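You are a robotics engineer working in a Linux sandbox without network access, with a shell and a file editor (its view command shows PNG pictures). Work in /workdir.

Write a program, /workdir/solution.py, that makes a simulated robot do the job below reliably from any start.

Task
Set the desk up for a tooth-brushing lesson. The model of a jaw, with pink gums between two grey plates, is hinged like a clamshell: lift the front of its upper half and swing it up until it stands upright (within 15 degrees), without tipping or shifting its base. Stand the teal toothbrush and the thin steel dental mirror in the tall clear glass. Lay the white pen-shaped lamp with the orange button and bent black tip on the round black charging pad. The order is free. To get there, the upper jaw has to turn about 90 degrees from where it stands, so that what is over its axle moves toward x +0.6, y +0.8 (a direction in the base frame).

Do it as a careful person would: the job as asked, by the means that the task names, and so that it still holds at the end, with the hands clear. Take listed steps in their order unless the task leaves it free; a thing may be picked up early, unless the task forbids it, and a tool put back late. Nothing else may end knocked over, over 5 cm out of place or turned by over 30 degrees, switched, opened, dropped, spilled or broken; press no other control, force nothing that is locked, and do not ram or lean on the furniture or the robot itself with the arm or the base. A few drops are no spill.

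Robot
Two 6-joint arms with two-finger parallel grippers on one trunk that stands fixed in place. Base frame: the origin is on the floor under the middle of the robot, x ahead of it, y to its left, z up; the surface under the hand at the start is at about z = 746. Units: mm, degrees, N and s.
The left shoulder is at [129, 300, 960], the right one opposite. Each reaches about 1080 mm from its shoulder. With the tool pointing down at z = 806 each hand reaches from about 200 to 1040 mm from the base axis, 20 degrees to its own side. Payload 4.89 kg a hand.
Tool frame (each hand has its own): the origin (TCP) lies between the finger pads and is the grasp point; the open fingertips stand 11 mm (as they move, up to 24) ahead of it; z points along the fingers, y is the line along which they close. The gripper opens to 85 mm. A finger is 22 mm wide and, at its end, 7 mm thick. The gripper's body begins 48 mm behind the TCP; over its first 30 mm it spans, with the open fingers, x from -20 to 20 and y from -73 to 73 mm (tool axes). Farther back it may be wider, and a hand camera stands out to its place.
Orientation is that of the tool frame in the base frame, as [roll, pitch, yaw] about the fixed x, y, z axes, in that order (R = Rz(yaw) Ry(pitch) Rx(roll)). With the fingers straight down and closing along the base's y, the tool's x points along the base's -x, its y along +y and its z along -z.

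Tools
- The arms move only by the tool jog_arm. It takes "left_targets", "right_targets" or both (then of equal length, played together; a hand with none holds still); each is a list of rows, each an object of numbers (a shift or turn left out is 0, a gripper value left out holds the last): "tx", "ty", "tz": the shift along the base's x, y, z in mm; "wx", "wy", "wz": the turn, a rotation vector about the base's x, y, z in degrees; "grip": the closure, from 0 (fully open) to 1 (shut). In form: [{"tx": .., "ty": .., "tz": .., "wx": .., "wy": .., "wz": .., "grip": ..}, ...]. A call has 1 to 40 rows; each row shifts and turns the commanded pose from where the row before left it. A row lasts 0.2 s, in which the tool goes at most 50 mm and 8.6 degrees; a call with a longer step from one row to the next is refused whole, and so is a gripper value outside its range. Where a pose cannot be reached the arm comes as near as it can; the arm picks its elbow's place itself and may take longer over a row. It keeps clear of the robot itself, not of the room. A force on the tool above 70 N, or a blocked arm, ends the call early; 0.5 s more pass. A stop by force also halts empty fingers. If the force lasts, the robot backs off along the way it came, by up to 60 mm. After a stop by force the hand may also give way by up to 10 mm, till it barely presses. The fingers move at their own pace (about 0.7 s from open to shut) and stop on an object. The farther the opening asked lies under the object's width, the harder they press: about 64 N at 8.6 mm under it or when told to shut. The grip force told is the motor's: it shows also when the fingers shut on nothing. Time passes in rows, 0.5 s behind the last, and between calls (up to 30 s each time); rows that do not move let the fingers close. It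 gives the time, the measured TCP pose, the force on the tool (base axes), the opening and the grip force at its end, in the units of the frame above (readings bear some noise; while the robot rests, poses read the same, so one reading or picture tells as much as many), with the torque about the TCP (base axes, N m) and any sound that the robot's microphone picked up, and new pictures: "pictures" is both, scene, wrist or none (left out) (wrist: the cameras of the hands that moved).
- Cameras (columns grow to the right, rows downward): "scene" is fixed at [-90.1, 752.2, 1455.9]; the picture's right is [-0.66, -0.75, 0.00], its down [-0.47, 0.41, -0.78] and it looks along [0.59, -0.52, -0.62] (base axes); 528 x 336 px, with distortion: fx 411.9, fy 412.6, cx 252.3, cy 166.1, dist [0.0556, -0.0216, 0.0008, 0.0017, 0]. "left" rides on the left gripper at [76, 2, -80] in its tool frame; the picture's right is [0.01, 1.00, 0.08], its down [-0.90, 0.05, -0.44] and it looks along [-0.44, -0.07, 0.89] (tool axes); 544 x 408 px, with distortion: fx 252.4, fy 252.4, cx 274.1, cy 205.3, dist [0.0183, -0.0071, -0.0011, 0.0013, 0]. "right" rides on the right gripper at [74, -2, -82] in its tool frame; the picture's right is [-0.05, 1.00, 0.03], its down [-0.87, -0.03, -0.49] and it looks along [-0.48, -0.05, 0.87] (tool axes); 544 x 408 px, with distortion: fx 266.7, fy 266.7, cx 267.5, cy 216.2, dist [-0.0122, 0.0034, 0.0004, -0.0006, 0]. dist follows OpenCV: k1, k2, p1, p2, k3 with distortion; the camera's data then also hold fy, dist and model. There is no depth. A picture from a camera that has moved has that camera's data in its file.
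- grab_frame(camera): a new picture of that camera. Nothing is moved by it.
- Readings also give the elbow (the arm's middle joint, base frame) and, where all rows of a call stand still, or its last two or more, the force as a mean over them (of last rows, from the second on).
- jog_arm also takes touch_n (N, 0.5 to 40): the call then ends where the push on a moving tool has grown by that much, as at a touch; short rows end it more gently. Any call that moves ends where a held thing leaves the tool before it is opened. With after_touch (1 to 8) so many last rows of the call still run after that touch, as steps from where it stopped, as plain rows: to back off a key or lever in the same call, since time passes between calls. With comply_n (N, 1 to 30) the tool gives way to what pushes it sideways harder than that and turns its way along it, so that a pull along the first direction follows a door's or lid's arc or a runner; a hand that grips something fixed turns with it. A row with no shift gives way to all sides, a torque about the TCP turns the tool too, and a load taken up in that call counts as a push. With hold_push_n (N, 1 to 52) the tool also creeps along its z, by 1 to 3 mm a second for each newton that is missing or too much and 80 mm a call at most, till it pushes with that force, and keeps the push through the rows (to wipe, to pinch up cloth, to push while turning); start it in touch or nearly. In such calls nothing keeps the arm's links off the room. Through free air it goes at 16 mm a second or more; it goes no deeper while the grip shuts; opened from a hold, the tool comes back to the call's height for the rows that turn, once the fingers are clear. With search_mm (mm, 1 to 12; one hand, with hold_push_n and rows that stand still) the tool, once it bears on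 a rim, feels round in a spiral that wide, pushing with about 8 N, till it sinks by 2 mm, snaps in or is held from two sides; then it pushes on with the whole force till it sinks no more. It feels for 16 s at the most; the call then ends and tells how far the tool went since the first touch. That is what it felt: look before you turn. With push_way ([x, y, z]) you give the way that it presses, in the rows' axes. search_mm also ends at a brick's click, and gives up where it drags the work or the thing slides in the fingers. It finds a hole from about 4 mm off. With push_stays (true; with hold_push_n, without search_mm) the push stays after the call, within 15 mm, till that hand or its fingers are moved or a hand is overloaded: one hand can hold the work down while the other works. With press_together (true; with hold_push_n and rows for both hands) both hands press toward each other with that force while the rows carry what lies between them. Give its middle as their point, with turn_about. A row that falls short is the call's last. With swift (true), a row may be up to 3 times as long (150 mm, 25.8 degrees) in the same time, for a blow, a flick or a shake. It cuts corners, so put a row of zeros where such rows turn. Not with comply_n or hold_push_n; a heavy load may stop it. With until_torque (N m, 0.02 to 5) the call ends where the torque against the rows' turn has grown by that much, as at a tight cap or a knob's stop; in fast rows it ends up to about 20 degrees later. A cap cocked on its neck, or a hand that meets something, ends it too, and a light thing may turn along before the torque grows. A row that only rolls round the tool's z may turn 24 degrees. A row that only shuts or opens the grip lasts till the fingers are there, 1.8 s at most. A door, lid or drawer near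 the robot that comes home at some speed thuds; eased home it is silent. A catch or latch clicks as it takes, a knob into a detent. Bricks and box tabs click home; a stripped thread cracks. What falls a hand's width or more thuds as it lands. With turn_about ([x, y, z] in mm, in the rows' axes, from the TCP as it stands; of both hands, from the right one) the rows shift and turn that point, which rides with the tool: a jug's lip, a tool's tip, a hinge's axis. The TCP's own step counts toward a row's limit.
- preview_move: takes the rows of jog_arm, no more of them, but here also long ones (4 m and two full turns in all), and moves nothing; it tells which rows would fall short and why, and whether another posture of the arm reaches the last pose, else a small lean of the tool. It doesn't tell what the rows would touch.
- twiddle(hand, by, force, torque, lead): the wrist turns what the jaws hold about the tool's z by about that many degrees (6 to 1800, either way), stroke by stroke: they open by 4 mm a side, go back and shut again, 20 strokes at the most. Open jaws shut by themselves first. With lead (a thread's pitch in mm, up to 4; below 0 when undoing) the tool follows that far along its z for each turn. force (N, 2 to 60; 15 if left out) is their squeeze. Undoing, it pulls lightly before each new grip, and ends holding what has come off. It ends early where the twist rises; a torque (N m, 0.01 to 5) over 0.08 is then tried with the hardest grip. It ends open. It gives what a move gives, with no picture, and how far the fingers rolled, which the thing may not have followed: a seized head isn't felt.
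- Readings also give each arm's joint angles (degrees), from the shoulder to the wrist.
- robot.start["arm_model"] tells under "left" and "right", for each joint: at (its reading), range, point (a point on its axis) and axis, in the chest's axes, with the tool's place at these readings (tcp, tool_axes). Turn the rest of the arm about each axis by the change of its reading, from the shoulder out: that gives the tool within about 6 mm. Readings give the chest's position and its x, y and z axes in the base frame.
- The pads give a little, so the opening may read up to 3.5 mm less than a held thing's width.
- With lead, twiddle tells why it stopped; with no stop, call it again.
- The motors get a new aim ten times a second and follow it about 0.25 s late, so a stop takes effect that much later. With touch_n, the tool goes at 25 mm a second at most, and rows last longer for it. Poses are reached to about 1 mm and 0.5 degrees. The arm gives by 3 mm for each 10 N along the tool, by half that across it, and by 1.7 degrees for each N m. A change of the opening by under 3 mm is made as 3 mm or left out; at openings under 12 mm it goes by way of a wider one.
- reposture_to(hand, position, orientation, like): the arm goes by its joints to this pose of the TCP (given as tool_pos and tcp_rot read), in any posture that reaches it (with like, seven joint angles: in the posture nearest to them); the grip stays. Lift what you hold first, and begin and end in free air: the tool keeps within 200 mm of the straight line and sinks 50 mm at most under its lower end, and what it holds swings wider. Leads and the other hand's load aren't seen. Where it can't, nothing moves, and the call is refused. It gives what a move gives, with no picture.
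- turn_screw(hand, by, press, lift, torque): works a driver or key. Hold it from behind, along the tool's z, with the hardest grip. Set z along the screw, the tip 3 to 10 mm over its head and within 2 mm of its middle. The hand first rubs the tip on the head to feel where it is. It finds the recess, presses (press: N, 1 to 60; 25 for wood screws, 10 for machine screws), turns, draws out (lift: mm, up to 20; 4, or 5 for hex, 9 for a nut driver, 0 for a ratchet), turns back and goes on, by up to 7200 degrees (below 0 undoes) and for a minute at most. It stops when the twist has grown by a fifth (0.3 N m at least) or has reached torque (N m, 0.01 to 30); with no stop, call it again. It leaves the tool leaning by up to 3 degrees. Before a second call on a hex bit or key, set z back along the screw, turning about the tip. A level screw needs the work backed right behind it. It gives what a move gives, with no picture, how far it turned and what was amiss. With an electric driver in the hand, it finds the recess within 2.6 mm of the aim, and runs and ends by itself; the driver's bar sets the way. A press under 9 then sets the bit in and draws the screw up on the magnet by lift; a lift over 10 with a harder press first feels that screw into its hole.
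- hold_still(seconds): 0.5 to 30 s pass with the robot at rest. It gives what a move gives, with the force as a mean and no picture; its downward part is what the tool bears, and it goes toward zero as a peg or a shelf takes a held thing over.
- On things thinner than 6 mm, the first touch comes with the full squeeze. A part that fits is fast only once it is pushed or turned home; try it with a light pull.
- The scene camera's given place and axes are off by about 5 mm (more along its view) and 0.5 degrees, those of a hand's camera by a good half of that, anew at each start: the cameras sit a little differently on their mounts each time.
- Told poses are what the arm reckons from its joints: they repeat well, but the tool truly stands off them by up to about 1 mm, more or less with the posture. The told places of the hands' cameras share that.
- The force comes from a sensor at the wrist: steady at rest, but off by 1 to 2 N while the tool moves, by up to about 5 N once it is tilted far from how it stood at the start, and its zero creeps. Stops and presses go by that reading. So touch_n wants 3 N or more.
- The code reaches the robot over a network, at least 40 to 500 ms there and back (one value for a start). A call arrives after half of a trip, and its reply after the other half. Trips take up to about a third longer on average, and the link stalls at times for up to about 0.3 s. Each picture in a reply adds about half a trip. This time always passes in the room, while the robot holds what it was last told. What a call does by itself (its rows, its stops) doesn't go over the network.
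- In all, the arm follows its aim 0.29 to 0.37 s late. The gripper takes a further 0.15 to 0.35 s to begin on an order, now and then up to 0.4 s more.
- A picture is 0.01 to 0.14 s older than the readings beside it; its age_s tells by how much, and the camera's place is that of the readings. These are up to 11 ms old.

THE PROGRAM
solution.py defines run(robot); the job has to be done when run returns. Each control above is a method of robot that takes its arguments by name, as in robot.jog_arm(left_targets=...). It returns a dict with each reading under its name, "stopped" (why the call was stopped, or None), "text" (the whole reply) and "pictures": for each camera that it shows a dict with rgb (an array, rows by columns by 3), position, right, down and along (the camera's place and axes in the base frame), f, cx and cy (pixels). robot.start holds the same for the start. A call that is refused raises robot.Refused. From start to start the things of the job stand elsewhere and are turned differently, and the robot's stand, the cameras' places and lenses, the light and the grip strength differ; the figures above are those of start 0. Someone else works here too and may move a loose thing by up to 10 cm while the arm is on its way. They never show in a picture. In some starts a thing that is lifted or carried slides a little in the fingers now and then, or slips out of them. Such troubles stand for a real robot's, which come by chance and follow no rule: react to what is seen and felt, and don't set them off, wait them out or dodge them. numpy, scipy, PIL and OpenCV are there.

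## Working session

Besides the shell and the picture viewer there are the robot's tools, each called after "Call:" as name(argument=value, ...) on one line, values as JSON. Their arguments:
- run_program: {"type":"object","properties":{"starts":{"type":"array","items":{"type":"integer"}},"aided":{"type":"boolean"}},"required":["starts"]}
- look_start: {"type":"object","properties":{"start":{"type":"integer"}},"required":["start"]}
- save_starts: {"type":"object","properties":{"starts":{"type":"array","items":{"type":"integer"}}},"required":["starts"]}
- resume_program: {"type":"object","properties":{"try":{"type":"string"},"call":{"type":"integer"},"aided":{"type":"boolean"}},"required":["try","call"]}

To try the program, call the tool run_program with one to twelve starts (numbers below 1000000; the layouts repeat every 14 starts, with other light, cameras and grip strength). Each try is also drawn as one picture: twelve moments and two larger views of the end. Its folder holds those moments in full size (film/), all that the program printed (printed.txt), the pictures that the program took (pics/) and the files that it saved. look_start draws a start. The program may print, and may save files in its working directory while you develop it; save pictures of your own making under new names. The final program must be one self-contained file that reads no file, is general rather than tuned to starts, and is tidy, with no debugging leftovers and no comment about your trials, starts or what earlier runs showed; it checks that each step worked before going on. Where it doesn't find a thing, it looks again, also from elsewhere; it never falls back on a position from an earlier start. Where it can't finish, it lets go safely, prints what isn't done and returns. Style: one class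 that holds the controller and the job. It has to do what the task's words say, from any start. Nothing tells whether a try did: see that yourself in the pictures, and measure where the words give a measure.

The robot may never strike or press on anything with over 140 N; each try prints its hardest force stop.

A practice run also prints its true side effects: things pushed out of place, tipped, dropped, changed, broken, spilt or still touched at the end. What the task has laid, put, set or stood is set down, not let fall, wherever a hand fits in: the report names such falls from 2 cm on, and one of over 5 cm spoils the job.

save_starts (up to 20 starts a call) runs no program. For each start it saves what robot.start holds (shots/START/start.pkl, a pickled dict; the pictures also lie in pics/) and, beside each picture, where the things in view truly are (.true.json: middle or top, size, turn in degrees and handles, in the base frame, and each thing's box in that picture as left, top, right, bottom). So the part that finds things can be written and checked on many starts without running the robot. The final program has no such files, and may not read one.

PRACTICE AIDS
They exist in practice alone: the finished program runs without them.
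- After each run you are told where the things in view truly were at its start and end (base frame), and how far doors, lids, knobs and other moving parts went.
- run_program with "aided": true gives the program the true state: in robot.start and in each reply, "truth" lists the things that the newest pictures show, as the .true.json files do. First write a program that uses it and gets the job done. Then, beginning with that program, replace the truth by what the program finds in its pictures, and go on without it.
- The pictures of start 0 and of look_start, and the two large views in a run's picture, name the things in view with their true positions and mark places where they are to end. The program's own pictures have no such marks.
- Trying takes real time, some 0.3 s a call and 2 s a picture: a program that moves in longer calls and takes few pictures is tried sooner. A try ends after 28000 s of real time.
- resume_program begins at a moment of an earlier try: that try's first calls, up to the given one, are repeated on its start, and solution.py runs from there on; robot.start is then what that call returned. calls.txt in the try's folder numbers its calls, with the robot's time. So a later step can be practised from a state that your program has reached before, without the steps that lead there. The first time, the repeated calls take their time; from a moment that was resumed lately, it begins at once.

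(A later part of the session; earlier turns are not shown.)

```bash
cd /workdir && cat dev/build.sh && grep -n "def arc" -A60 dev/p3_job.py
```

```text
#!/bin/sh
cd /workdir; cat dev/p1_geo.py dev/p2_vision.py dev/p3_job.py $1 > solution.py; python -m py_compile solution.py && wc -l solution.py
424:    def arc(self, hold, goal, count):
425-        """The poses of a tool that holds the upper plate's front while this swings to an angle.
426-        Under way it turns a little ahead and bears on the hinge, so that a stiff one cannot lift the base."""
427-        angles = np.linspace(self.jaw_angle, goal, count)
428-        leads = np.minimum(3 + (angles - angles[0]) / 16, np.interp(angles, (40, 90), (5.5, 1)))
429-        pushes = np.interp(angles, (30, 80), (0, 4))
430-        leads[0] = pushes[0] = 0
431-        return np.array([self.places["jaw"] @ turn(EY, angle) @ shift(*PLATE_FRONT + push * EX) @ turn(EY, lead) @ hold
432-                         for angle, lead, push in zip(angles, leads, pushes)])
433-
434-    def plan_swing(self):
435-        """Ways to take the front of the upper plate by its sides and swing it upright, or else half way."""
436-        goals = [UPRIGHT, UPRIGHT - 5] + [UPRIGHT / 2] * int(self.jaw_angle < UPRIGHT / 4)
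437-        options = []
438-        for goal, slant, flip in product(goals, range(0, 101, 4), (0, 180)):
439-            hold = turn(EY, 180 - slant) @ flat_pose(0, 0, -8, flip)
440-            clear = shift(*CLEAR_OF_PLATE) @ hold
441-            (before, after), arc = self.arc(clear, goal, 2), self.arc(hold, goal, 10)
442-            poses = np.array([before, *arc, after])
443-            cost = 30 * poses[:, 2, 2].max() + UPRIGHT - goal
444-            options += [Record(cost=cost + 0.01 * np.linalg.norm(before[:3, 3] - self.pose(hand)[:3, 3]),
445-                               hand=hand, poses=poses, hold=hold, goal=goal)
446-                        for hand in HANDS if np.abs(np.diff(posture(self.arms[hand], poses).roll)).max() < 60]
447-        return self.rank(options, 20, 2, opening=PLATE_OPENING, ignore=("jaw",))
448-
449-    def swing_jaw(self):
450-        plan = self.approach(self.plan_swing())
451-        hand, (before, take) = plan.hand, plan.poses[:2]
452-        if not self.jaw_angle:
453-            self.confirm("jaw", [self.snap(hand)])
454-        self.set_fingers(hand, PLATE_OPENING)
455-        if not self.feel(hand, take, 4.0, 4.0):
456-            self.move(hand, take)
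457-            self.set_fingers(hand, 0)
458-        if abs(self.opening(hand) - PLATE_WIDTH) > 5:
459-            self.let_go(hand, PLATE_OPENING, before)
460-            raise RuntimeError("the fingers missed the upper jaw")
461-        self.jog(hand, rows_of(self.arc(plan.hold, plan.goal, 37)) + [REST], touch_n=30.0)
462-        self.jaw_angle = min(self.jaw_angle + gap_between(take, self.pose(hand))[1], plan.goal)
463-        self.let_go(hand, PLATE_OPENING, self.pose(hand) @ inverse(take) @ before)
464-
465-    def open_jaw(self):
466-        self.measure_jaw()
467-        while self.jaw_angle < UPRIGHT - 10:
468-            before = self.jaw_angle
469-            self.swing_jaw()
470-            self.measure_jaw()
471-            if self.jaw_angle < before + 4:
472-                raise RuntimeError(f"the jaw stays open by only {self.jaw_angle:.0f} degrees")
473-
474-    # ------------------------------------------------------------ handing over
475-
476-    def measure_load(self, hand, next_poses=None):
477-        """Finds how a long thing sits in the fingers, with the other hand looking from the side."""
478-        load, tool = self.loads[hand], self.pose(hand)
479-        name, rod = "held " + load.name, tool @ load.as_taken
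480-        target = carry(rod, [30 * EX if load.by_head else LOOKS[name].middle])[0]
481-        ways = [unit(way * tool[:3, 1] + 0.35 * EZ) for way in (1, -1)]
482-        side = self.look(target, 210, ways, hands=[OTHER[hand]], clear_of=next_poses)
483-        views = [side, self.snap(hand)]
484-        self.check_load(hand)
```

```bash
cd /workdir && cat dev/p3_job.py
```

```text
# ---------------------------------------------------------------- the job

class Lesson:
    """Drives the robot through the job. A step that fails raises RuntimeError and is tried anew."""

    def __init__(self, robot):
        self.robot = robot
        self.reading = robot.start
        chest = np.array(robot.start["chest position"])
        self.arms = {hand: Record(base=chest + robot.start["arm_model"][hand]["point"][0], side=side)
                     for hand, side in zip(HANDS, (-1, 1))}
        self.mounts = {hand: inverse(self.pose(hand)) @ camera_pose(robot.start["pictures"][hand])
                       for hand in HANDS}
        self.corrections = {camera: np.eye(4) for camera in HANDS + ("scene",)}
        self.desk = None
        self.places = {}
        self.capsules = []
        self.jaw_angle = 0.0
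        self.in_glass = {}
        self.loads = dict.fromkeys(HANDS)
        self.setbacks = 0
        self.chance = np.random.default_rng(0)

    # ------------------------------------------------------------ moving

    def pose(self, hand):
        pose = shift(*self.reading[hand + "_tool_pos"])
        pose[:3, :3] = Rotation.from_euler("xyz", self.reading[hand + "_tcp_rot"], degrees=True).as_matrix()
        return pose

    def opening(self, hand):
        return self.reading[hand + "_grip_width"]

    def jog(self, hand, rows, **options):
        """Plays rows on one hand and tells why they were stopped, if they were."""
        for first in range(0, len(rows), MOST_ROWS):
            self.reading = self.robot.jog_arm(**{hand + "_targets": rows[first:first + MOST_ROWS]}, **options)
            if self.reading["stopped"]:
                return self.reading["stopped"]
        return None

    def follow(self, hand, path, **options):
        """Moves along a path and makes sure that the hand arrived."""
        stopped = self.jog(hand, rows_of(path) + [REST], **options)
        mm, degrees = gap_between(self.pose(hand), path[-1])
        if stopped or mm > 10 or degrees > 4:
            raise RuntimeError(stopped or f"the {hand} hand fell {mm:.0f} mm short")

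    def move(self, hand, goal, mm=15.0):
        """Moves straight to a pose near by, and takes out what error is left."""
        self.follow(hand, straight(self.pose(hand), goal, mm, 3.0))
        if gap_between(self.pose(hand), goal)[0] > 0.8:
            self.follow(hand, straight(self.pose(hand), goal, mm, 3.0))

    def feel(self, hand, goal, mm=1.0, force=3.0):
        """Creeps toward a pose and tells whether it was stopped on the way."""
        return bool(self.jog(hand, rows_of(straight(self.pose(hand), goal, mm, 1.0)) + [REST], touch_n=force))

    def set_fingers(self, hand, opening):
        self.jog(hand, [{"grip": float(np.clip(1 - opening / FULL_OPENING, 0, 1))}, REST])

    def let_go(self, hand, opening, way_out):
        """Opens the fingers a little, backs off to a pose, and opens them wide."""
        self.set_fingers(hand, opening)
        self.loads[hand] = None
        self.follow(hand, straight(self.pose(hand), way_out, 8.0, 3.0))
        self.set_fingers(hand, FULL_OPENING)

    # ------------------------------------------------------------ planning

    def obstacles(self, ignore=()):
        found = [(name, block(self.desk, *corners)) for name, corners in KEEP_OUT.items()]
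        found += [("trunk", block(np.eye(4), *corners)) for corners in TRUNK]
        found += [("capsule", block(shift(*spot), (0, 0, -7), (0, 0, 7), 18)) for spot in self.capsules]
        if "glass" not in self.places:
            found.append(("glass", block(self.desk, (*WORK_AREA[0], 0), (*WORK_AREA[1], FILLED_HEIGHT))))
        for name, pose in self.places.items():
            found += [(name, part) for part in blocks_of(name, pose, self.jaw_angle, self.in_glass)]
        return [obstacle for name, obstacle in found if name not in ignore]

    def tool_balls(self, hand, opening=None, load=None):
        balls = gripper_balls(self.opening(hand) if opening is None else opening)
        load = load or self.loads[hand]
        return np.vstack([balls, rod_balls(load.name, load.pose)]) if load else balls

    def room(self, hand, poses, opening=None, ignore=(), load=None):
        """For each pose, the arm's least distance from the furniture and things; -inf out of reach."""
        reached = posture(self.arms[hand], poses).reached
        result = np.full(len(poses), -np.inf)
        if reached.any():
            middles, radii = arm_balls(self.arms[hand], poses[reached], self.tool_balls(hand, opening, load))
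            result[reached] = np.min([(distance_to(obstacle, middles) - radii).min(axis=1)
                                      for obstacle in self.obstacles(ignore)], axis=0)
        return result

    def arms_apart(self, hand, poses, other_poses=None):
        """The least distances between the arms, with the other hand as it stands unless its poses are given."""
        other = OTHER[hand]
        other_poses = self.pose(other)[None] if other_poses is None else other_poses
        return least_gaps(arm_balls(self.arms[hand], poses, self.tool_balls(hand)),
                          arm_balls(self.arms[other], other_poses, self.tool_balls(other)))

    def rank(self, options, wanted, least, **how):
        """The options (cost, hand, poses) that leave at least so much room, cheapest first.
        Room short of that wanted costs extra, and after setbacks chance gives other options a turn."""
        ranked = []
        for hand in HANDS:
            mine = [option for option in options if option.hand == hand]
            if mine:
                rooms = self.room(hand, np.concatenate([option.poses for option in mine]), **how)
                for option, room in zip(mine, rooms.reshape(len(mine), -1).min(axis=1)):
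                    if room > least:
                        option.cost += 100 * max(1 - room / wanted, 0) ** 2 + 8 * self.setbacks * self.chance.random()
                        ranked.append(option)
        return sorted(ranked, key=lambda option: option.cost)

    def detours(self, hand, ends):
        """Batches of ways between two poses, each a list of stops: plain ways first, random ones last."""
        base, lowest = self.arms[hand].base, ends[:, 2, 3].min()
        direct = sweep(self.arms[hand], *ends, 30.0, 10.0)
        across = unit(np.cross(EZ, ends[1, :3, 3] - ends[0, :3, 3]))
        batch = [[]] + [[shift(*aside * across) @ direct[len(direct) // 2]]
                        for aside in both_signs(40, 80, 120, 170) if self.loads[hand]]
        for pull, erect in ((0, False), (100, False), (-80, False), (0, True), (150, True), (250, False)):
            for rise in (0, 45, 90, 140, 200, 280, 380):
                stops = [shift(*pull * unit(base - end[:3, 3])[:2], max(lowest + rise - end[2, 3], 0)) @ end
                         for end in ends]
                batch.append([frame(stop[:3, 3], -EZ, base - stop[:3, 3]) if erect else stop for stop in stops])
            yield batch
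            batch = []
        for spread in (60, 100, 150):
            yield [[shift(*self.chance.normal((0, 0, spread / 2), spread)) @ end for end in ends] for _ in range(20)]

    def exposure(self, hand, poses):
        """For each pose, what it costs that a held thing would fall far, or off the desk, if it slipped."""
        x, _, height = carry(inverse(self.desk), poses[:, :3, 3]).T
        return bool(self.loads[hand]) * (height / 50 + np.clip((DESK_FRONT + 80 - x) / 20, 0, 6))

    def route(self, hand, goal):
        """A short path to a pose that keeps well clear of everything and that the arm can follow, or None."""
        arm, start = self.arms[hand], self.pose(hand)
        pace = (36.0, 6.5) if self.loads[hand] else (48.0, 8.3)
        ends, refusals = np.array([start, goal]), 0
        if self.arms_apart(hand, ends)[1] < 5:
            return None
        margin = min(self.room(hand, ends).min() - 2, 15.0) if posture(arm, ends).reached.all() else 0.0
        apart = min(self.arms_apart(hand, ends).min() - 2, 25.0)
        for batch in self.detours(hand, ends):
            ways = []
            for stops in ([start, *way, goal] for way in batch):
                legs = [sweep(arm, a, b, *pace)[1:] for a, b in zip(stops, stops[1:])
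                        if b is goal or not np.allclose(a, b)]
                path = np.concatenate([start[None]] + legs)
                if posture(arm, path[1:]).reached.all():
                    room = self.room(hand, path[1:])
                    if room.min() > margin:
                        tightness = (np.maximum(50 - room, 0) / 15) ** 2
                        ways.append((np.sum(1 + tightness + self.exposure(hand, path[1:])), path))
            for _, path in sorted(ways, key=lambda way: way[0]):
                if self.arms_apart(hand, path).min() > apart:
                    if self.in_reach(hand, path):
                        return path
                    refusals += 1
                    if refusals == 6:
                        return None
        return None

    def in_reach(self, hand, path):
        """Asks the robot whether it can follow a path from where it stands."""
        few = path[np.unique(np.linspace(0, len(path) - 1, MOST_ROWS + 1).astype(int))]
        return "fall short" not in self.robot.preview_move(**{hand + "_targets": rows_of(few)})["text"]

    def approach(self, plans):
        """Takes a hand to the first pose of the best plan that it can get to, and returns that plan.
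        The other hand makes way unless it holds something."""
        for plan in plans[:4] + plans[4:100:8]:
            hand, other = plan.hand, OTHER[plan.hand]
            crowded = not self.loads[other] and self.arms_apart(hand, plan.poses).min() < 60
            path = None if crowded else self.route(hand, plan.poses[0])
            if path is None and not self.loads[other]:
                self.park(other, plan.poses)
                if self.arms_apart(hand, plan.poses).min() > 20:
                    path = self.route(hand, plan.poses[0])
            if path is not None:
                self.follow(hand, path)
                return plan
        raise RuntimeError("there is no room or reach for the hand")

    def park(self, hand, other_poses=None):
        """Takes a hand up and out to its own side, clear of where the other hand is or will be."""
        arm, options = self.arms[hand], []
        for out, aside, up in product((380, 300, 200), (-150, -40, 60, 180, 300), (190, 280)):
            goal = frame(arm.base + (out, -arm.side * aside, up), -EZ, self.pose(hand)[:3, 0])
            gap = self.arms_apart(hand, goal[None], other_poses).min()
            cost = 0.1 * np.linalg.norm(goal[:3, 3] - self.pose(hand)[:3, 3]) + max(250 - gap, 0)
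            options += [Record(cost=cost, hand=hand, poses=goal[None]),
                        Record(cost=cost + 10, hand=hand, poses=frame(goal[:3, 3], -EZ, -EX)[None])]
        for plan in self.rank(options, 70, 25)[:8]:
            if gap_between(self.pose(hand), plan.poses[0])[0] < 10:
                return
            path = self.route(hand, plan.poses[0])
            if path is not None:
                self.follow(hand, path)
                return

    # ------------------------------------------------------------ looking

    def snap(self, camera):
        picture = self.robot.grab_frame(camera=camera)["pictures"][camera]
        arms = [arm_balls(self.arms[hand], self.pose(hand)[None], gripper_balls(self.opening(hand)))
                for hand in HANDS]
        balls = np.vstack([np.column_stack([middles[0], radii]) for middles, radii in arms])
        return make_view(camera, picture, self.corrections[camera], balls)

    def look(self, target, distance, ways, tops=(), hands=HANDS, clear_of=None):
        """Pictures a target from about one of the given directions, with one of tops at the picture's top,
        and if it can be, clear of the poses that the other hand is about to take."""
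        options = []
        for hand, way in product(hands, ways):
            now, mount = self.pose(hand), self.mounts[hand]
            aim = inverse(frame(mount[:3, 3], mount[:3, :3] @ (0, -0.2, 1), EX))
            facing = frame(target, -way, np.array([0.6, 0.7, 0.1]))
            for lean, around in [(0, 0), *product((12, 25, 40, 55), range(0, 360, 45))]:
                leaning = facing @ turn(turn(EZ, around)[:3, 0], lean)
                for roll, scale in product(range(0, 360, 30), (1, 1.35, 1.8, 2.4)):
                    camera = leaning @ flat_pose(0, 0, -scale * distance, roll)
                    pose = camera @ aim
                    cost = lean + 40 * (scale - 1) + 25 * min((1 - camera[:3, 0] @ top for top in tops), default=0) \
                        + 2 * (3 - np.trace(pose[:3, :3].T @ now[:3, :3])) \
                        + 0.02 * np.linalg.norm(pose[:3, 3] - now[:3, 3]) + 30 * bool(self.loads[hand])
                    options.append(Record(cost=cost, hand=hand, poses=pose[None]))
        plans = [plan for plan in self.rank(options, 50, 20)[:400]
                 if not self.loads[OTHER[plan.hand]] or self.arms_apart(plan.hand, plan.poses)[0] > 35]
        if clear_of is not None:
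            plans.sort(key=lambda plan: plan.cost + max(70 - self.arms_apart(plan.hand, plan.poses, clear_of).min(), 0))
        return self.snap(self.approach(plans).hand)

    def overview(self):
        """Pictures of the whole work area by both hands, each leaning three ways."""
        views, axes = [], self.desk[:3, :3]
        for hand, stops in zip(HANDS, ((640, 420, 520), (130, 180, 330))):
            for y, way, top in zip(stops, ((-0.3, 0, 1), (0, 0.3, 1), (0, -0.3, 1)), (-EX, -EY, EY)):
                views.append(self.look(carry(self.desk, [(0, y, 0)])[0], 380, [axes @ way], [axes @ top], [hand]))
        return views

    def survey(self):
        """Finds the desk, learns how the hand cameras sit, and notes where everything lies."""
        views = [self.snap(camera) for camera in self.corrections]
        pad = find_pad(views, USUAL_DESK_HEIGHT)
        if pad.score < 0.78:
            for hand in HANDS:
                self.move(hand, self.pose(hand) @ turn(EZ, (-1) ** self.setbacks * 45 * (self.setbacks + 1)))
            raise RuntimeError("the charging pad is not to be seen")
        self.desk = desk_frame(views, pad.pose[:3, 3])
        self.desk[2, 3] = USUAL_DESK_HEIGHT
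        self.places = {}
        views = views[:2] + self.overview()
        fitted = calibrate(views, self.desk)
        if fitted.support < 100:
            raise RuntimeError("the pictures of the desk do not agree")
        self.corrections.update(fitted.corrections)
        pad = fit(views, "pad", fitted.desk, (40, 40, 0, 0, 0, 0), 2.0)
        self.desk = self.places["pad"] = desk_frame(views, pad.pose[:3, 3])
        self.capsules = find_capsules(views, self.desk)
        for name in ("tray", "glass", "jaw", *LONG_THINGS):
            found = find(views, name, self.level_of(name), *WORK_AREA, self.vacant)[0]
< truncated lines 267-528 >
...ts = 0.3 * np.maximum(DESK_FRONT + 140 - local[:, 0], 0) + 0.1 * local[:, 2] \
            + 0.2 * np.maximum(100 - self.free_space(spots), 0) + 8 * self.setbacks * self.chance.random(len(spots)) \
            + 0.02 * np.linalg.norm(spots - self.pose(giver)[:3, 3], axis=1)
        costs = spot_costs[:, None] + [attitude.cost for attitude in attitudes]
        order, plans, fingers = np.argsort(costs, axis=None), [], gripper_balls(HANDOVER_OPENING)
        for first in range(0, len(order), 400):
            pairs = list(zip(*np.unravel_index(order[first:first + 400], costs.shape)))
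            gives = np.array([shift(*spots[i]) @ attitudes[k].tool for i, k in pairs])
            takes = gives @ load.pose @ np.array([attitudes[k].hold for _, k in pairs])
            good = np.arange(len(pairs))
            for hand, poses in ((taker, takes), (giver, gives), (giver, gives @ shift(z=-70)),
                                *((taker, takes @ turn(axis, tilt) @ shift(z=back))
                                  for axis, tilt, back in product((EX, EY), (8, -8), (10, -60)))):
                good = good[self.room(hand, poses[good]) > 30]
            plans += [Record(hand=giver, poses=gives[[i]], hold=attitudes[pairs[i][1]].hold) for i in good
                      if least_gaps(arm_balls(self.arms[giver], gives[[i]], fingers),
                                    arm_balls(self.arms[taker], takes[[i]], fingers))[0] > 12]
            if len(plans) >= 8:
                break
        return plans

    def hand_over(self, giver, holds, by_head=False):
        """Passes a long thing to the other hand, which takes one of these holds. Returns that hand."""
        taker, load = OTHER[giver], self.loads[giver]
        hold = self.approach(self.plan_handover(giver, holds)).hold
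        self.measure_load(giver)
        take = self.pose(giver) @ load.pose @ hold
        self.set_fingers(taker, HANDOVER_OPENING)
        self.approach(self.rank([Record(cost=0, hand=taker, poses=np.array([take @ shift(z=-60), take]))], 30, 10))
        if not self.feel(taker, take, 5.0, 5.0):
            self.move(taker, take)
            self.set_fingers(taker, 0)
        if not self.holds(taker, load.name):
            self.let_go(taker, HANDOVER_OPENING, take @ shift(z=-60))
            raise RuntimeError(f"the {taker} hand missed the {load.name}")
        self.loads[taker] = Record(name=load.name, pose=inverse(hold), as_taken=inverse(hold), by_head=by_head)
        self.let_go(giver, HANDOVER_OPENING, self.pose(giver) @ shift(z=-70))
        self.check_load(taker)
        return taker

    # ------------------------------------------------------------ the lamp

    def over_pad(self):
        return frame(self.places["pad"][:3, 3] + 60 * EZ, -EZ, -self.desk[:3, 0])

    def can_right_lamp(self):
        return all(posture(arm, self.over_pad()[None]).reached[0] for arm in self.arms.values())

    def lamp_on_pad(self):
        views = self.locate("lamp")
        if settle(views, "pad", self.places["pad"]).score < LOOKS["pad"].enough:
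            self.locate("pad")
        if lamp_roll(views, self.places["lamp"]) and self.can_right_lamp():
            return False
        offset = carry(self.places["lamp"], [LAMP_BALANCE * EX])[0] - self.places["pad"][:3, 3]
        return np.linalg.norm(offset[:2]) < 30

    def lay_lamp(self):
        """Lays the lamp on the pad. If it has rolled over, the other hand first takes it from the button's side."""
        hand = self.holder_of("lamp") or self.pick("lamp")
        if self.loads[hand].pose[2, 2] > -0.5 and self.can_right_lamp():
            hand = self.hand_over(hand, self.side_holds(hand, [180]))
        now = yaw_of(self.pose(hand) @ self.loads[hand].pose)
        on_pad = shift(-LAMP_BALANCE, 0, PAD_HEIGHT + LONG_THINGS["lamp"].axis_height)
        self.set_down(hand, [(0.1 * abs(spin), flat_pose(*self.places["pad"][:3, 3], now + spin) @ on_pad)
                             for spin in range(-180, 180, 15)])
        if not self.lamp_on_pad():
            raise RuntimeError("the lamp does not lie on the pad with its button up")

    def keep_lamp(self):
        if self.holder_of("lamp") or not self.lamp_on_pad():
            self.lay_lamp()

    # ------------------------------------------------------------ the mirror and the toothbrush

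    def head_holds(self, hand, name):
        """Tool poses, in a rod's frame, in which a hand holds its head and can reach into the glass with it."""
        thing = LONG_THINGS[name]
        head = frame((thing.ends[1] - thing.head_depth + 6) * EX, -EX, EZ)
        for pitches in ((0,), (20, -20)):
            holds = [head @ turn(EZ, roll) @ turn(EY, pitch) @ shift(z=6 - FINGERTIP)
                     for roll, pitch in product(thing.head_rolls, pitches)]
            holds = [hold for hold in holds
                     if self.plan_insertion(hand, Record(name=name, pose=inverse(shift(25) @ hold)))]
            if holds:
                return holds
        return []

    def way_into_glass(self, load, side, around, lean):
        """Tool poses that bring a rod's foot in over the rim and down to the bottom, leaning to one side."""
        glass, offset = self.places["glass"][:3, 3], LONG_THINGS[load.name].foot_offset * side
        upright = turn(EZ, around) @ turn(EY, -90) @ inverse(load.pose)
        return np.array([shift(*glass + 0.5 * offset + (GLASS_HEIGHT + 28) * EZ) @ lean @ upright,
                         shift(*glass + 0.5 * offset + (GLASS_HEIGHT - 20) * EZ) @ lean @ upright,
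                         shift(*glass + offset + (GLASS_HEIGHT - 70) * EZ) @ upright,
                         shift(*glass + offset + GLASS_FLOOR * EZ) @ turn(np.cross(EZ, side), 2) @ upright])

    def plan_insertion(self, hand, load):
        """Ways into the glass, best those that show the fingers' sides to the other hand's camera."""
        leans = [(0, np.eye(4))] + [(degrees, turn(turn(EZ, way)[:3, 0], degrees))
                                    for degrees, way in product((7, 14), range(0, 360, 45))]
        to_other, options = unit(self.from_glass(self.arms[OTHER[hand]].base)), []
        for veer, around, (degrees, lean) in product(both_signs(0, 45), range(0, 360, 20), leans):
            side = turn(EZ, veer)[:3, :3] @ self.free_side()
            poses = self.way_into_glass(load, side, around, lean)
            rolls = posture(self.arms[hand], np.array([self.pose(hand), poses[0]])).roll
            cost = 0.3 * abs(veer) + 2 * degrees + 0.03 * np.ptp(rolls) + 20 * abs(poses[0, :3, 0] @ to_other)
            options.append(Record(cost=cost, hand=hand, poses=poses, side=side, around=around, lean=lean))
        return self.rank(options, 35, 8, opening=20, ignore=("glass", "desk", "capsule", "pad", "tray", *LONG_THINGS))

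    def from_glass(self, point):
        """The level way from the glass to a point."""
        return (point - self.places["glass"][:3, 3]) * (1, 1, 0)

    def free_side(self):
        """The side of the glass for the next rod: across from the first, which leans toward the jaw."""
        if self.in_glass:
            return -next(iter(self.in_glass.values()))
        return unit(self.from_glass(self.places.get("jaw", self.desk)[:3, 3]))

    def glass_views(self):
        """New pictures by both hands as they stand, but only those that show the glass in its place."""
        return [view for view in map(self.snap, HANDS)
                if settle([view], "glass", self.places["glass"]).score > 0.7 * LOOKS["glass"].enough]

    def hover_over_glass(self, hand):
        """Shows an upright rod to the other hand, brings its foot over the glass, and returns the plan."""
        load, plans = self.loads[hand], self.plan_insertion(hand, self.loads[hand])
        to_other = self.from_glass(self.arms[OTHER[hand]].base)
        nearer = shift(*max(np.linalg.norm(to_other) - SIGHT_RANGE, 0) * (unit(to_other) + 0.15 * EZ))
        for plan in plans:
            plan.poses[0] = nearer @ plan.poses[0]
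        plan = self.approach(plans)
        self.measure_load(hand, plan.poses)
        self.approach([Record(hand=hand, poses=self.way_into_glass(load, plan.side, plan.around, plan.lean))])
        self.places["glass"] = shift(*self.confirm("glass", self.glass_views())[:2, 3], self.desk[2, 3])
        plan.poses = self.way_into_glass(load, plan.side, plan.around, plan.lean)
        self.move(hand, plan.poses[0])
        return plan

    def lower_into_glass(self, hand):
        load, plan = self.loads[hand], self.hover_over_glass(hand)
        way = plan.poses
        touched = any(self.feel(hand, goal, 4.0, 4.0) for goal in (way[1], way[2], shift(z=10) @ way[3])) \
            or self.feel(hand, shift(z=-22) @ way[3])
        self.check_load(hand)
        if not (touched and self.pose(hand)[2, 3] < way[3, 2, 3] + 12 and self.glass_views()):
            for goal in way[::-1]:
                if goal[2, 3] > self.pose(hand)[2, 3]:
                    self.move(hand, goal)
            raise RuntimeError(f"the {load.name} did not come to stand on the bottom of the glass")
        self.in_glass[load.name] = plan.side
        self.let_go(hand, self.opening(hand) + 9, shift(z=60) @ self.pose(hand))

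    def stands_in_glass(self, name):
        """Looks whether a rod is in the glass, and notes which way it leans.
        It has to show more plainly if it was not felt to reach the bottom."""
        views, look = self.locate("glass"), "standing " + name
        glass = self.places["glass"]
        views.append(self.look(glass[:3, 3] + 100 * EZ, 240, [EZ + 0.8 * way * glass[:3, 0] for way in (1, -1)]))
        poses = np.array([glass @ flat_pose(0, 0, GLASS_FLOOR, way) @ turn(EY, lean - 90) @ turn(EX, roll)
                          for way, lean, roll in product(range(0, 360, 5), range(4, 15), range(0, 360, 40))])
        guess = poses[np.argmax(agreement(views, look, poses, 1.5))]
        found = fit(views, look, guess, (2, 2, 2, 10, 9, 9), (2, 2, 2, 10, 3, 3), pivot=guess @ shift(135))
        if found.score < LOOKS[look].enough * (1 if name in self.in_glass else 1.25):
            return False
        self.in_glass[name] = unit(self.from_glass(carry(found.pose, [135 * EX])[0]))
        return True

    def stand(self, name):
        hand = self.holder_of(name)
        if self.setbacks and hand:
            self.locate("glass")
        elif self.setbacks and name not in self.places and self.stands_in_glass(name):
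            return
        hand = hand or self.pick(name)
        self.in_glass.pop(name, None)
        if not self.loads[hand].by_head:
            if not self.head_holds(OTHER[hand], name):
                hand = self.hand_over(hand, self.side_holds(hand))
            hand = self.hand_over(hand, self.head_holds(OTHER[hand], name), by_head=True)
        self.lower_into_glass(hand)
        if not self.stands_in_glass(name):
            raise RuntimeError(f"the {name} is not to be seen in the glass")

    # ------------------------------------------------------------ the whole job

    def recover(self):
        """After a setback: notes what has left the fingers, and frees and opens the empty hands."""
        for hand, load in self.loads.items():
            if load and not self.holds(hand, load.name):
                fallen = self.pose(hand) @ load.pose
                self.places[load.name] = flat_pose(*fallen[:2, 3], self.level_of(load.name)[2, 3], yaw_of(fallen))
                self.loads[hand] = None
            if not self.loads[hand] and self.opening(hand) < FULL_OPENING - 10:
                self.let_go(hand, self.opening(hand) + 12, self.pose(hand) @ shift(z=-40))

    def attempt(self, step, tries):
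        """Runs a step till it works, and tells whether it did. setbacks counts how often the last trouble came."""
        troubles, self.setbacks = [], 0
        while len(troubles) < tries:
            try:
                self.recover()
                step()
                return True
            except (RuntimeError, self.robot.Refused) as trouble:
                print("Setback:", trouble)
                troubles.append(str(trouble))
                self.setbacks = troubles.count(troubles[-1])
        return False

    def put_away(self):
        """Lays whatever is still held on a free part of the desk, as flat as the hand allows."""
        spots = carry(self.desk, list(product(range(-60, 181, 40), range(100, 701, 40), [0])))
        spots = spots[np.argsort(-self.free_space(spots))[:25]]
        for hand in filter(self.loads.get, HANDS):
            if self.setbacks and not self.loads[OTHER[hand]]:
                hand = self.hand_over(hand, self.side_holds(hand))
            thing = LONG_THINGS[self.loads[hand].name]
            lying = shift(-np.mean(thing.ends), 0, thing.radius)
            tilts = (25, 40, 60) if self.loads[hand].by_head else (0,)
            ways = [(2 * tilt + roll, turn(EZ, yaw) @ lying @ turn(EY, -tilt) @ turn(EX, roll))
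                    for yaw, tilt, roll in product(range(0, 360, 30), tilts, range(0, 360, 90))]
            self.set_down(hand, [(order + cost, shift(*spot) @ way)
                                 for order, spot in enumerate(spots) for cost, way in ways])

    def withdraw(self):
        for hand in HANDS:
            self.park(hand)

    def jaw_first(self):
        """Whether an open jaw is less in the way of the rods than the filled glass is in the way of the jaw."""
        if not {"jaw", "toothbrush"} <= set(self.places):
            return True
        costs = []
        for angle, in_glass in ((UPRIGHT, {}), (0.0, {"toothbrush": -self.free_side()})):
            self.jaw_angle, self.in_glass = angle, {}
            picks = self.plan_pick("toothbrush")
            self.jaw_angle, self.in_glass = 0.0, in_glass
            costs.append(sum(plans[0].cost if plans else 1000 for plans in (picks, self.plan_swing())))
        self.in_glass = {}
        return costs[0] <= costs[1] + 2

    def work(self):
        if not self.attempt(self.survey, 5):
            print("Not done: the whole job, as the desk and its things were not found.")
            return
        steps = [("laying the lamp on its pad", self.lay_lamp),
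                 ("standing the mirror in the glass", lambda: self.stand("mirror")),
                 ("standing the toothbrush in the glass", lambda: self.stand("toothbrush"))]
        steps.insert(1 if self.jaw_first() else 3, ("opening the jaw", self.open_jaw))
        steps.append(("leaving the lamp on its pad", self.keep_lamp))
        for words, step in steps:
            if not self.attempt(step, 10):
                print("Not done:", words)
                if not self.attempt(self.put_away, 3):
                    print("Not done: laying down what is still held")
        if not self.attempt(self.withdraw, 2):
            print("Not done: taking the hands clear")


def run(robot):
    Lesson(robot).work()
```

```bash
cd /workdir && cat dev/tail_log.py; echo ------; cat dev/tail_jaw.py; echo -----; cat dev/rep.sh; ls; ls tries 2>/dev/null | tail -30
```

```text
# ================= development logging =================
import pickle, time, traceback, builtins, functools
np.set_printoptions(suppress=True,precision=1,linewidth=200)
_out=open('dev.txt','w')
def L(*a): builtins.print(*a,file=_out,flush=True)
def print(*a):
    L('!!',*a,'|',' < '.join(f'{f.name}' for f in traceback.extract_tb(__import__('sys').exc_info()[2])[::-1] if f.name!='w')); a[0].startswith('Not') and builtins.print(*a)
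NAMES={'lamp':'curing light','toothbrush':'toothbrush','mirror':'mouth mirror','glass':'tall glass','jaw':'upper jaw','tray':'instrument tray','pad':'charging pad_top'}
def _true(T,name):
    t=T[NAMES[name]]
    if name=='pad': return flat_pose(*t['top'][:2],t['top'][2]-11.5,t['yaw']+90)
    if name=='tray': return flat_pose(*t['centre'][:2],t['foot_top_z'][0],t['yaw'])
    if name=='glass': return shift(*t['centre'][:2],t['centre'][2]-70)
    if name=='jaw': return flat_pose(*t['pivot'],np.degrees(np.arctan2(t['axis'][1],t['axis'][0]))-90)
    th=LONG_THINGS[name]
    return flat_pose(*t['centre'][:2],t['foot_top_z'][0]+th.axis_height,t['yaw'])@shift(-np.mean(th.ends),4 if name=='lamp' else 0)
def _err(T,name,pose):
    if NAMES[name] not in T: return pose[:3,3]
    m=shift(*LOOKS[name].middle); d=inverse(_true(T,name)@m)@pose@m; return np.r_[d[:3,3],0 if name=='glass' else yaw_of(d)]
class Spy:
    def __init__(s, robot):
        s.r=robot; s.start={k:v for k,v in robot.start.items() if k!='truth'}; s.Refused=robot.Refused; s.T={}; s.log=[]; s.last=robot.start; s.n=0; s.job=None; s.seen={}; s.held=set(); s.upd(robot.start); s.fits=[]
    def upd(s,r):
        s.fresh=[]
        for t in r.get('truth',[]) or []:
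            k=t['name']+('_top' if 'top' in t else '')
            if k in s.T and 'centre' in t and k not in ('cement capsule','curing light button','upper jaw') and np.linalg.norm(np.subtract(t['centre'],s.T[k]['centre']))>2.9 and k not in s.held: L(f'   MOVED {k} {s.T[k]["centre"]} {s.T[k].get("yaw")} -> {t["centre"]} {t.get("yaw")} tilt {t.get("tilt")} calls {s.seen[k]}..{s.n}')
            s.T[k]=t; s.fresh.append(k); s.seen[k]=s.n; s.held.discard(k)
        if s.job: s.held|={NAMES[l.name] for l in s.job.loads.values() if l}
    def grab_frame(s,camera):
        r=s.r.grab_frame(camera=camera); s.n+=1; s.upd(r); j=s.job
        tag='/'.join(f.name for f in traceback.extract_stack() if hasattr(Lesson,f.name) and f.name not in('work','attempt','snap','look'))
        s.log.append(dict(tag=tag,cam=camera,n=s.n,pic=r['pictures'][camera],T=dict(s.T),fresh=s.fresh,read={k:v for k,v in s.last.items() if k not in('pictures','truth','text','arm_model')},
            loads={h:(l.name,l.pose.copy()) for h,l in j.loads.items() if l}, places={k:v.copy() for k,v in j.places.items()},cor=dict(j.corrections),desk=j.desk))
        return r
    def preview_move(s,**k):
        r=s.r.preview_move(**k); s.n+=1
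        if 'every row is in reach' not in r['text']: L('   preview:',r['text'][:110])
        return r
    def jog_arm(s,**k):
        r=s.r.jog_arm(**k); s.n+=1; s.last=r; s.held|={NAMES[l.name] for l in s.job.loads.values() if l}
        h='left' if 'left_targets' in k else 'right'; rows=k[h+'_targets']; snd=[l for l in r['text'].split('\n') if 'sound' in l or 'heard' in l or 'out of reach' in l]
        if r['stopped'] or 0<rows[0].get('grip',0) or snd:
            L(f"   [{s.n}] t={r['time']} {h} ask={85*(1-rows[0].get('grip',np.nan)):.0f} w={r[h+'_grip_width']} gf={r[h+'_gripper_force']} pos={r[h+'_tool_pos']} F={r[h+'_contact_force']} {(r['stopped'] or '')[:130]}",snd or '')
        return r
    def __getattr__(s,a): return getattr(s.r,a)
def _wrap(name,after):
    f=getattr(Lesson,name)
    def w(s,*a,**k):
        s.robot.fits=[] if name!='locate' else s.robot.fits; r=None
        try: r=f(s,*a,**k); return r
        finally:
            try: L(f'[{s.robot.n}] t={s.robot.last["time"]} p{len(s.robot.log)-1}',name,*after(s,r,*a,**k))
            except Exception as e: L('log error',name,repr(e))
    setattr(Lesson,name,w)
def _best(s,n=None): return [(k,round(max(v for a,v in s.robot.fits if a==k),2)) for k in dict(s.robot.fits)]
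def _load(s,r,hand,*a,**k):
    l=s.loads[hand]; P=s.pose(hand); c=carry(l.pose,[np.mean(LONG_THINGS[l.name].ends)*EX])[0]; t=s.robot.T.get(NAMES[l.name])
    return l.name,hand,[round(v,2) for a,v in s.robot.fits],'axis',l.pose[:3,0]*57.3,'centre',c,'err',t and c-carry(inverse(P),[t['centre']])[0]
_wrap('survey',lambda s,r:[f'\n    {n} {_err(s.robot.T,n,p)}' for n,p in s.places.items()]+[_best(s),len(s.capsules),s.robot.support])
_wrap('inspect',lambda s,r,n,*a,**k:(n,bool(r),_best(s),n in s.places and _err(s.robot.T,n,s.places[n])))
_wrap('confirm',lambda s,r,n,v,*a:(n,_best(s),r is not None and _err(s.robot.T,n,r)))
_wrap('measure_jaw',lambda s,r:(round(s.jaw_angle,1),s.robot.T.get('upper jaw',{}).get('now'),_best(s)))
_wrap('measure_load',_load)
_wrap('stands_in_glass',lambda s,r,n:(n,r,_best(s)))
for _n in('pick','hand_over','lower_into_glass','open_jaw','lay_lamp'): _wrap(_n,lambda s,r,*a,**k:('ended',r,'cpu',round(time.process_time())))
_lr=lamp_roll
def lamp_roll(*a):
    r=_lr(*a)
    if r: L('ROLL',r)
    return r
_wig=Lesson.way_into_glass
def wig(s,*a): s.lastway=_wig(s,*a); return s.lastway
Lesson.way_into_glass=wig
_lg=Lesson.let_go
def lg(s,hand,*a):
    l=s.loads[hand]
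    if l and l.by_head: L('DEPTH',l.name,round(s.pose(hand)[2,3]-s.lastway[3,2,3],1),[round(v,2) for a,v in s.robot.fits[-2:]])
    _lg(s,hand,*a)
Lesson.let_go=lg
def run(robot):
    global fit, calibrate
    spy=Spy(robot); spy.job=Lesson(spy); f0,c0=fit,calibrate; spy.support=None
    def fit(views,name,*a,**k):
        r=f0(views,name,*a,**k); spy.fits.append((name,float(r.score))); return r
    def calibrate(*a):
        r=c0(*a); spy.support=r.support; return r
    try: spy.job.work()
    except Exception: L(traceback.format_exc()); builtins.print('CRASH')
    finally:
        L('END t',spy.last['time'],'cpu',round(time.process_time()),'pics',len(spy.log)); pickle.dump(spy.log,open('log.pkl','wb'))
------


def run(robot):
    np.set_printoptions(suppress=True,precision=2,linewidth=200)
    J=np.array([[0.8461788947927258, -0.5328989378928815, 0.0, 504.88638753464505], [0.5328989378928813, 0.8461788947927258, 0.0, 211.82665216207272], [0.0, 0.0, 1, 792.3911437414656], [0.0, 0.0, 0.0, 1.0]])
    s=Lesson.__new__(Lesson); s.robot=robot; s.reading=robot.start; h='left'
    hold=inverse(J)@s.pose(h); print(hold[:3,3],hold[:3,2],robot.start[h+'_contact_force'],robot.start[h+'_moment'])
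    F=shift(*PLATE_FRONT)
    def P(a): return J@turn(EY,a)@F@shift(RAD(a))@turn(EY,OVER(a))@inverse(F)@hold
    last=s.pose(h)
    for a in range(0,90,10):
        path=np.array([last]+[P(b) for b in np.linspace(a,a+10,5)[1:]]); last=path[-1]
        r=robot.jog_arm(left_targets=rows_of(path)+[REST,REST],pictures='both')
        T={t['name']:t for t in r['truth']}; b=T.get('jaw model',{}); u=T.get('upper jaw',{})
        print(a+10,u.get('now'),u.get('pivot'),b.get('tilt'),b.get('centre'),J[:3,:3].T@r[h+'_contact_force'],J[:3,:3].T@r[h+'_moment'],r['stopped'])
    for rows in ([dict(grip=0.14),REST],):
        r=robot.jog_arm(left_targets=rows,pictures='both')
        T={t['name']:t for t in r['truth']}; b=T.get('jaw model',{}); u=T.get('upper jaw',{})
        print('open',u.get('now'),u.get('pivot'),b.get('tilt'),b.get('centre'),J[:3,:3].T@r[h+'_contact_force'],J[:3,:3].T@r[h+'_moment'],r['stopped'])
RAD=lambda a:np.interp(a,(30,80),(0,4))
OVER=lambda a:min(3+a/16,np.interp(a,(40,90),(5.5,1)))
-----
#!/bin/sh
# brief report of a batch
for d in $(ls -d /workdir/runs/$1_* | sort -t t -k3 -n); do echo "== $(basename $d) $(grep END $d/dev.txt) previews $(grep -c preview $d/dev.txt)"; grep -E '!!|MOVED|Traceback|sound|heard|out of reach|passed its limit|blocked|left the|leaves' $d/dev.txt | cut -c1-${2:-190} | uniq -c | head -${3:-12}; done
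__pycache__
dev
pics
runs
shots
solution.py
start0
```

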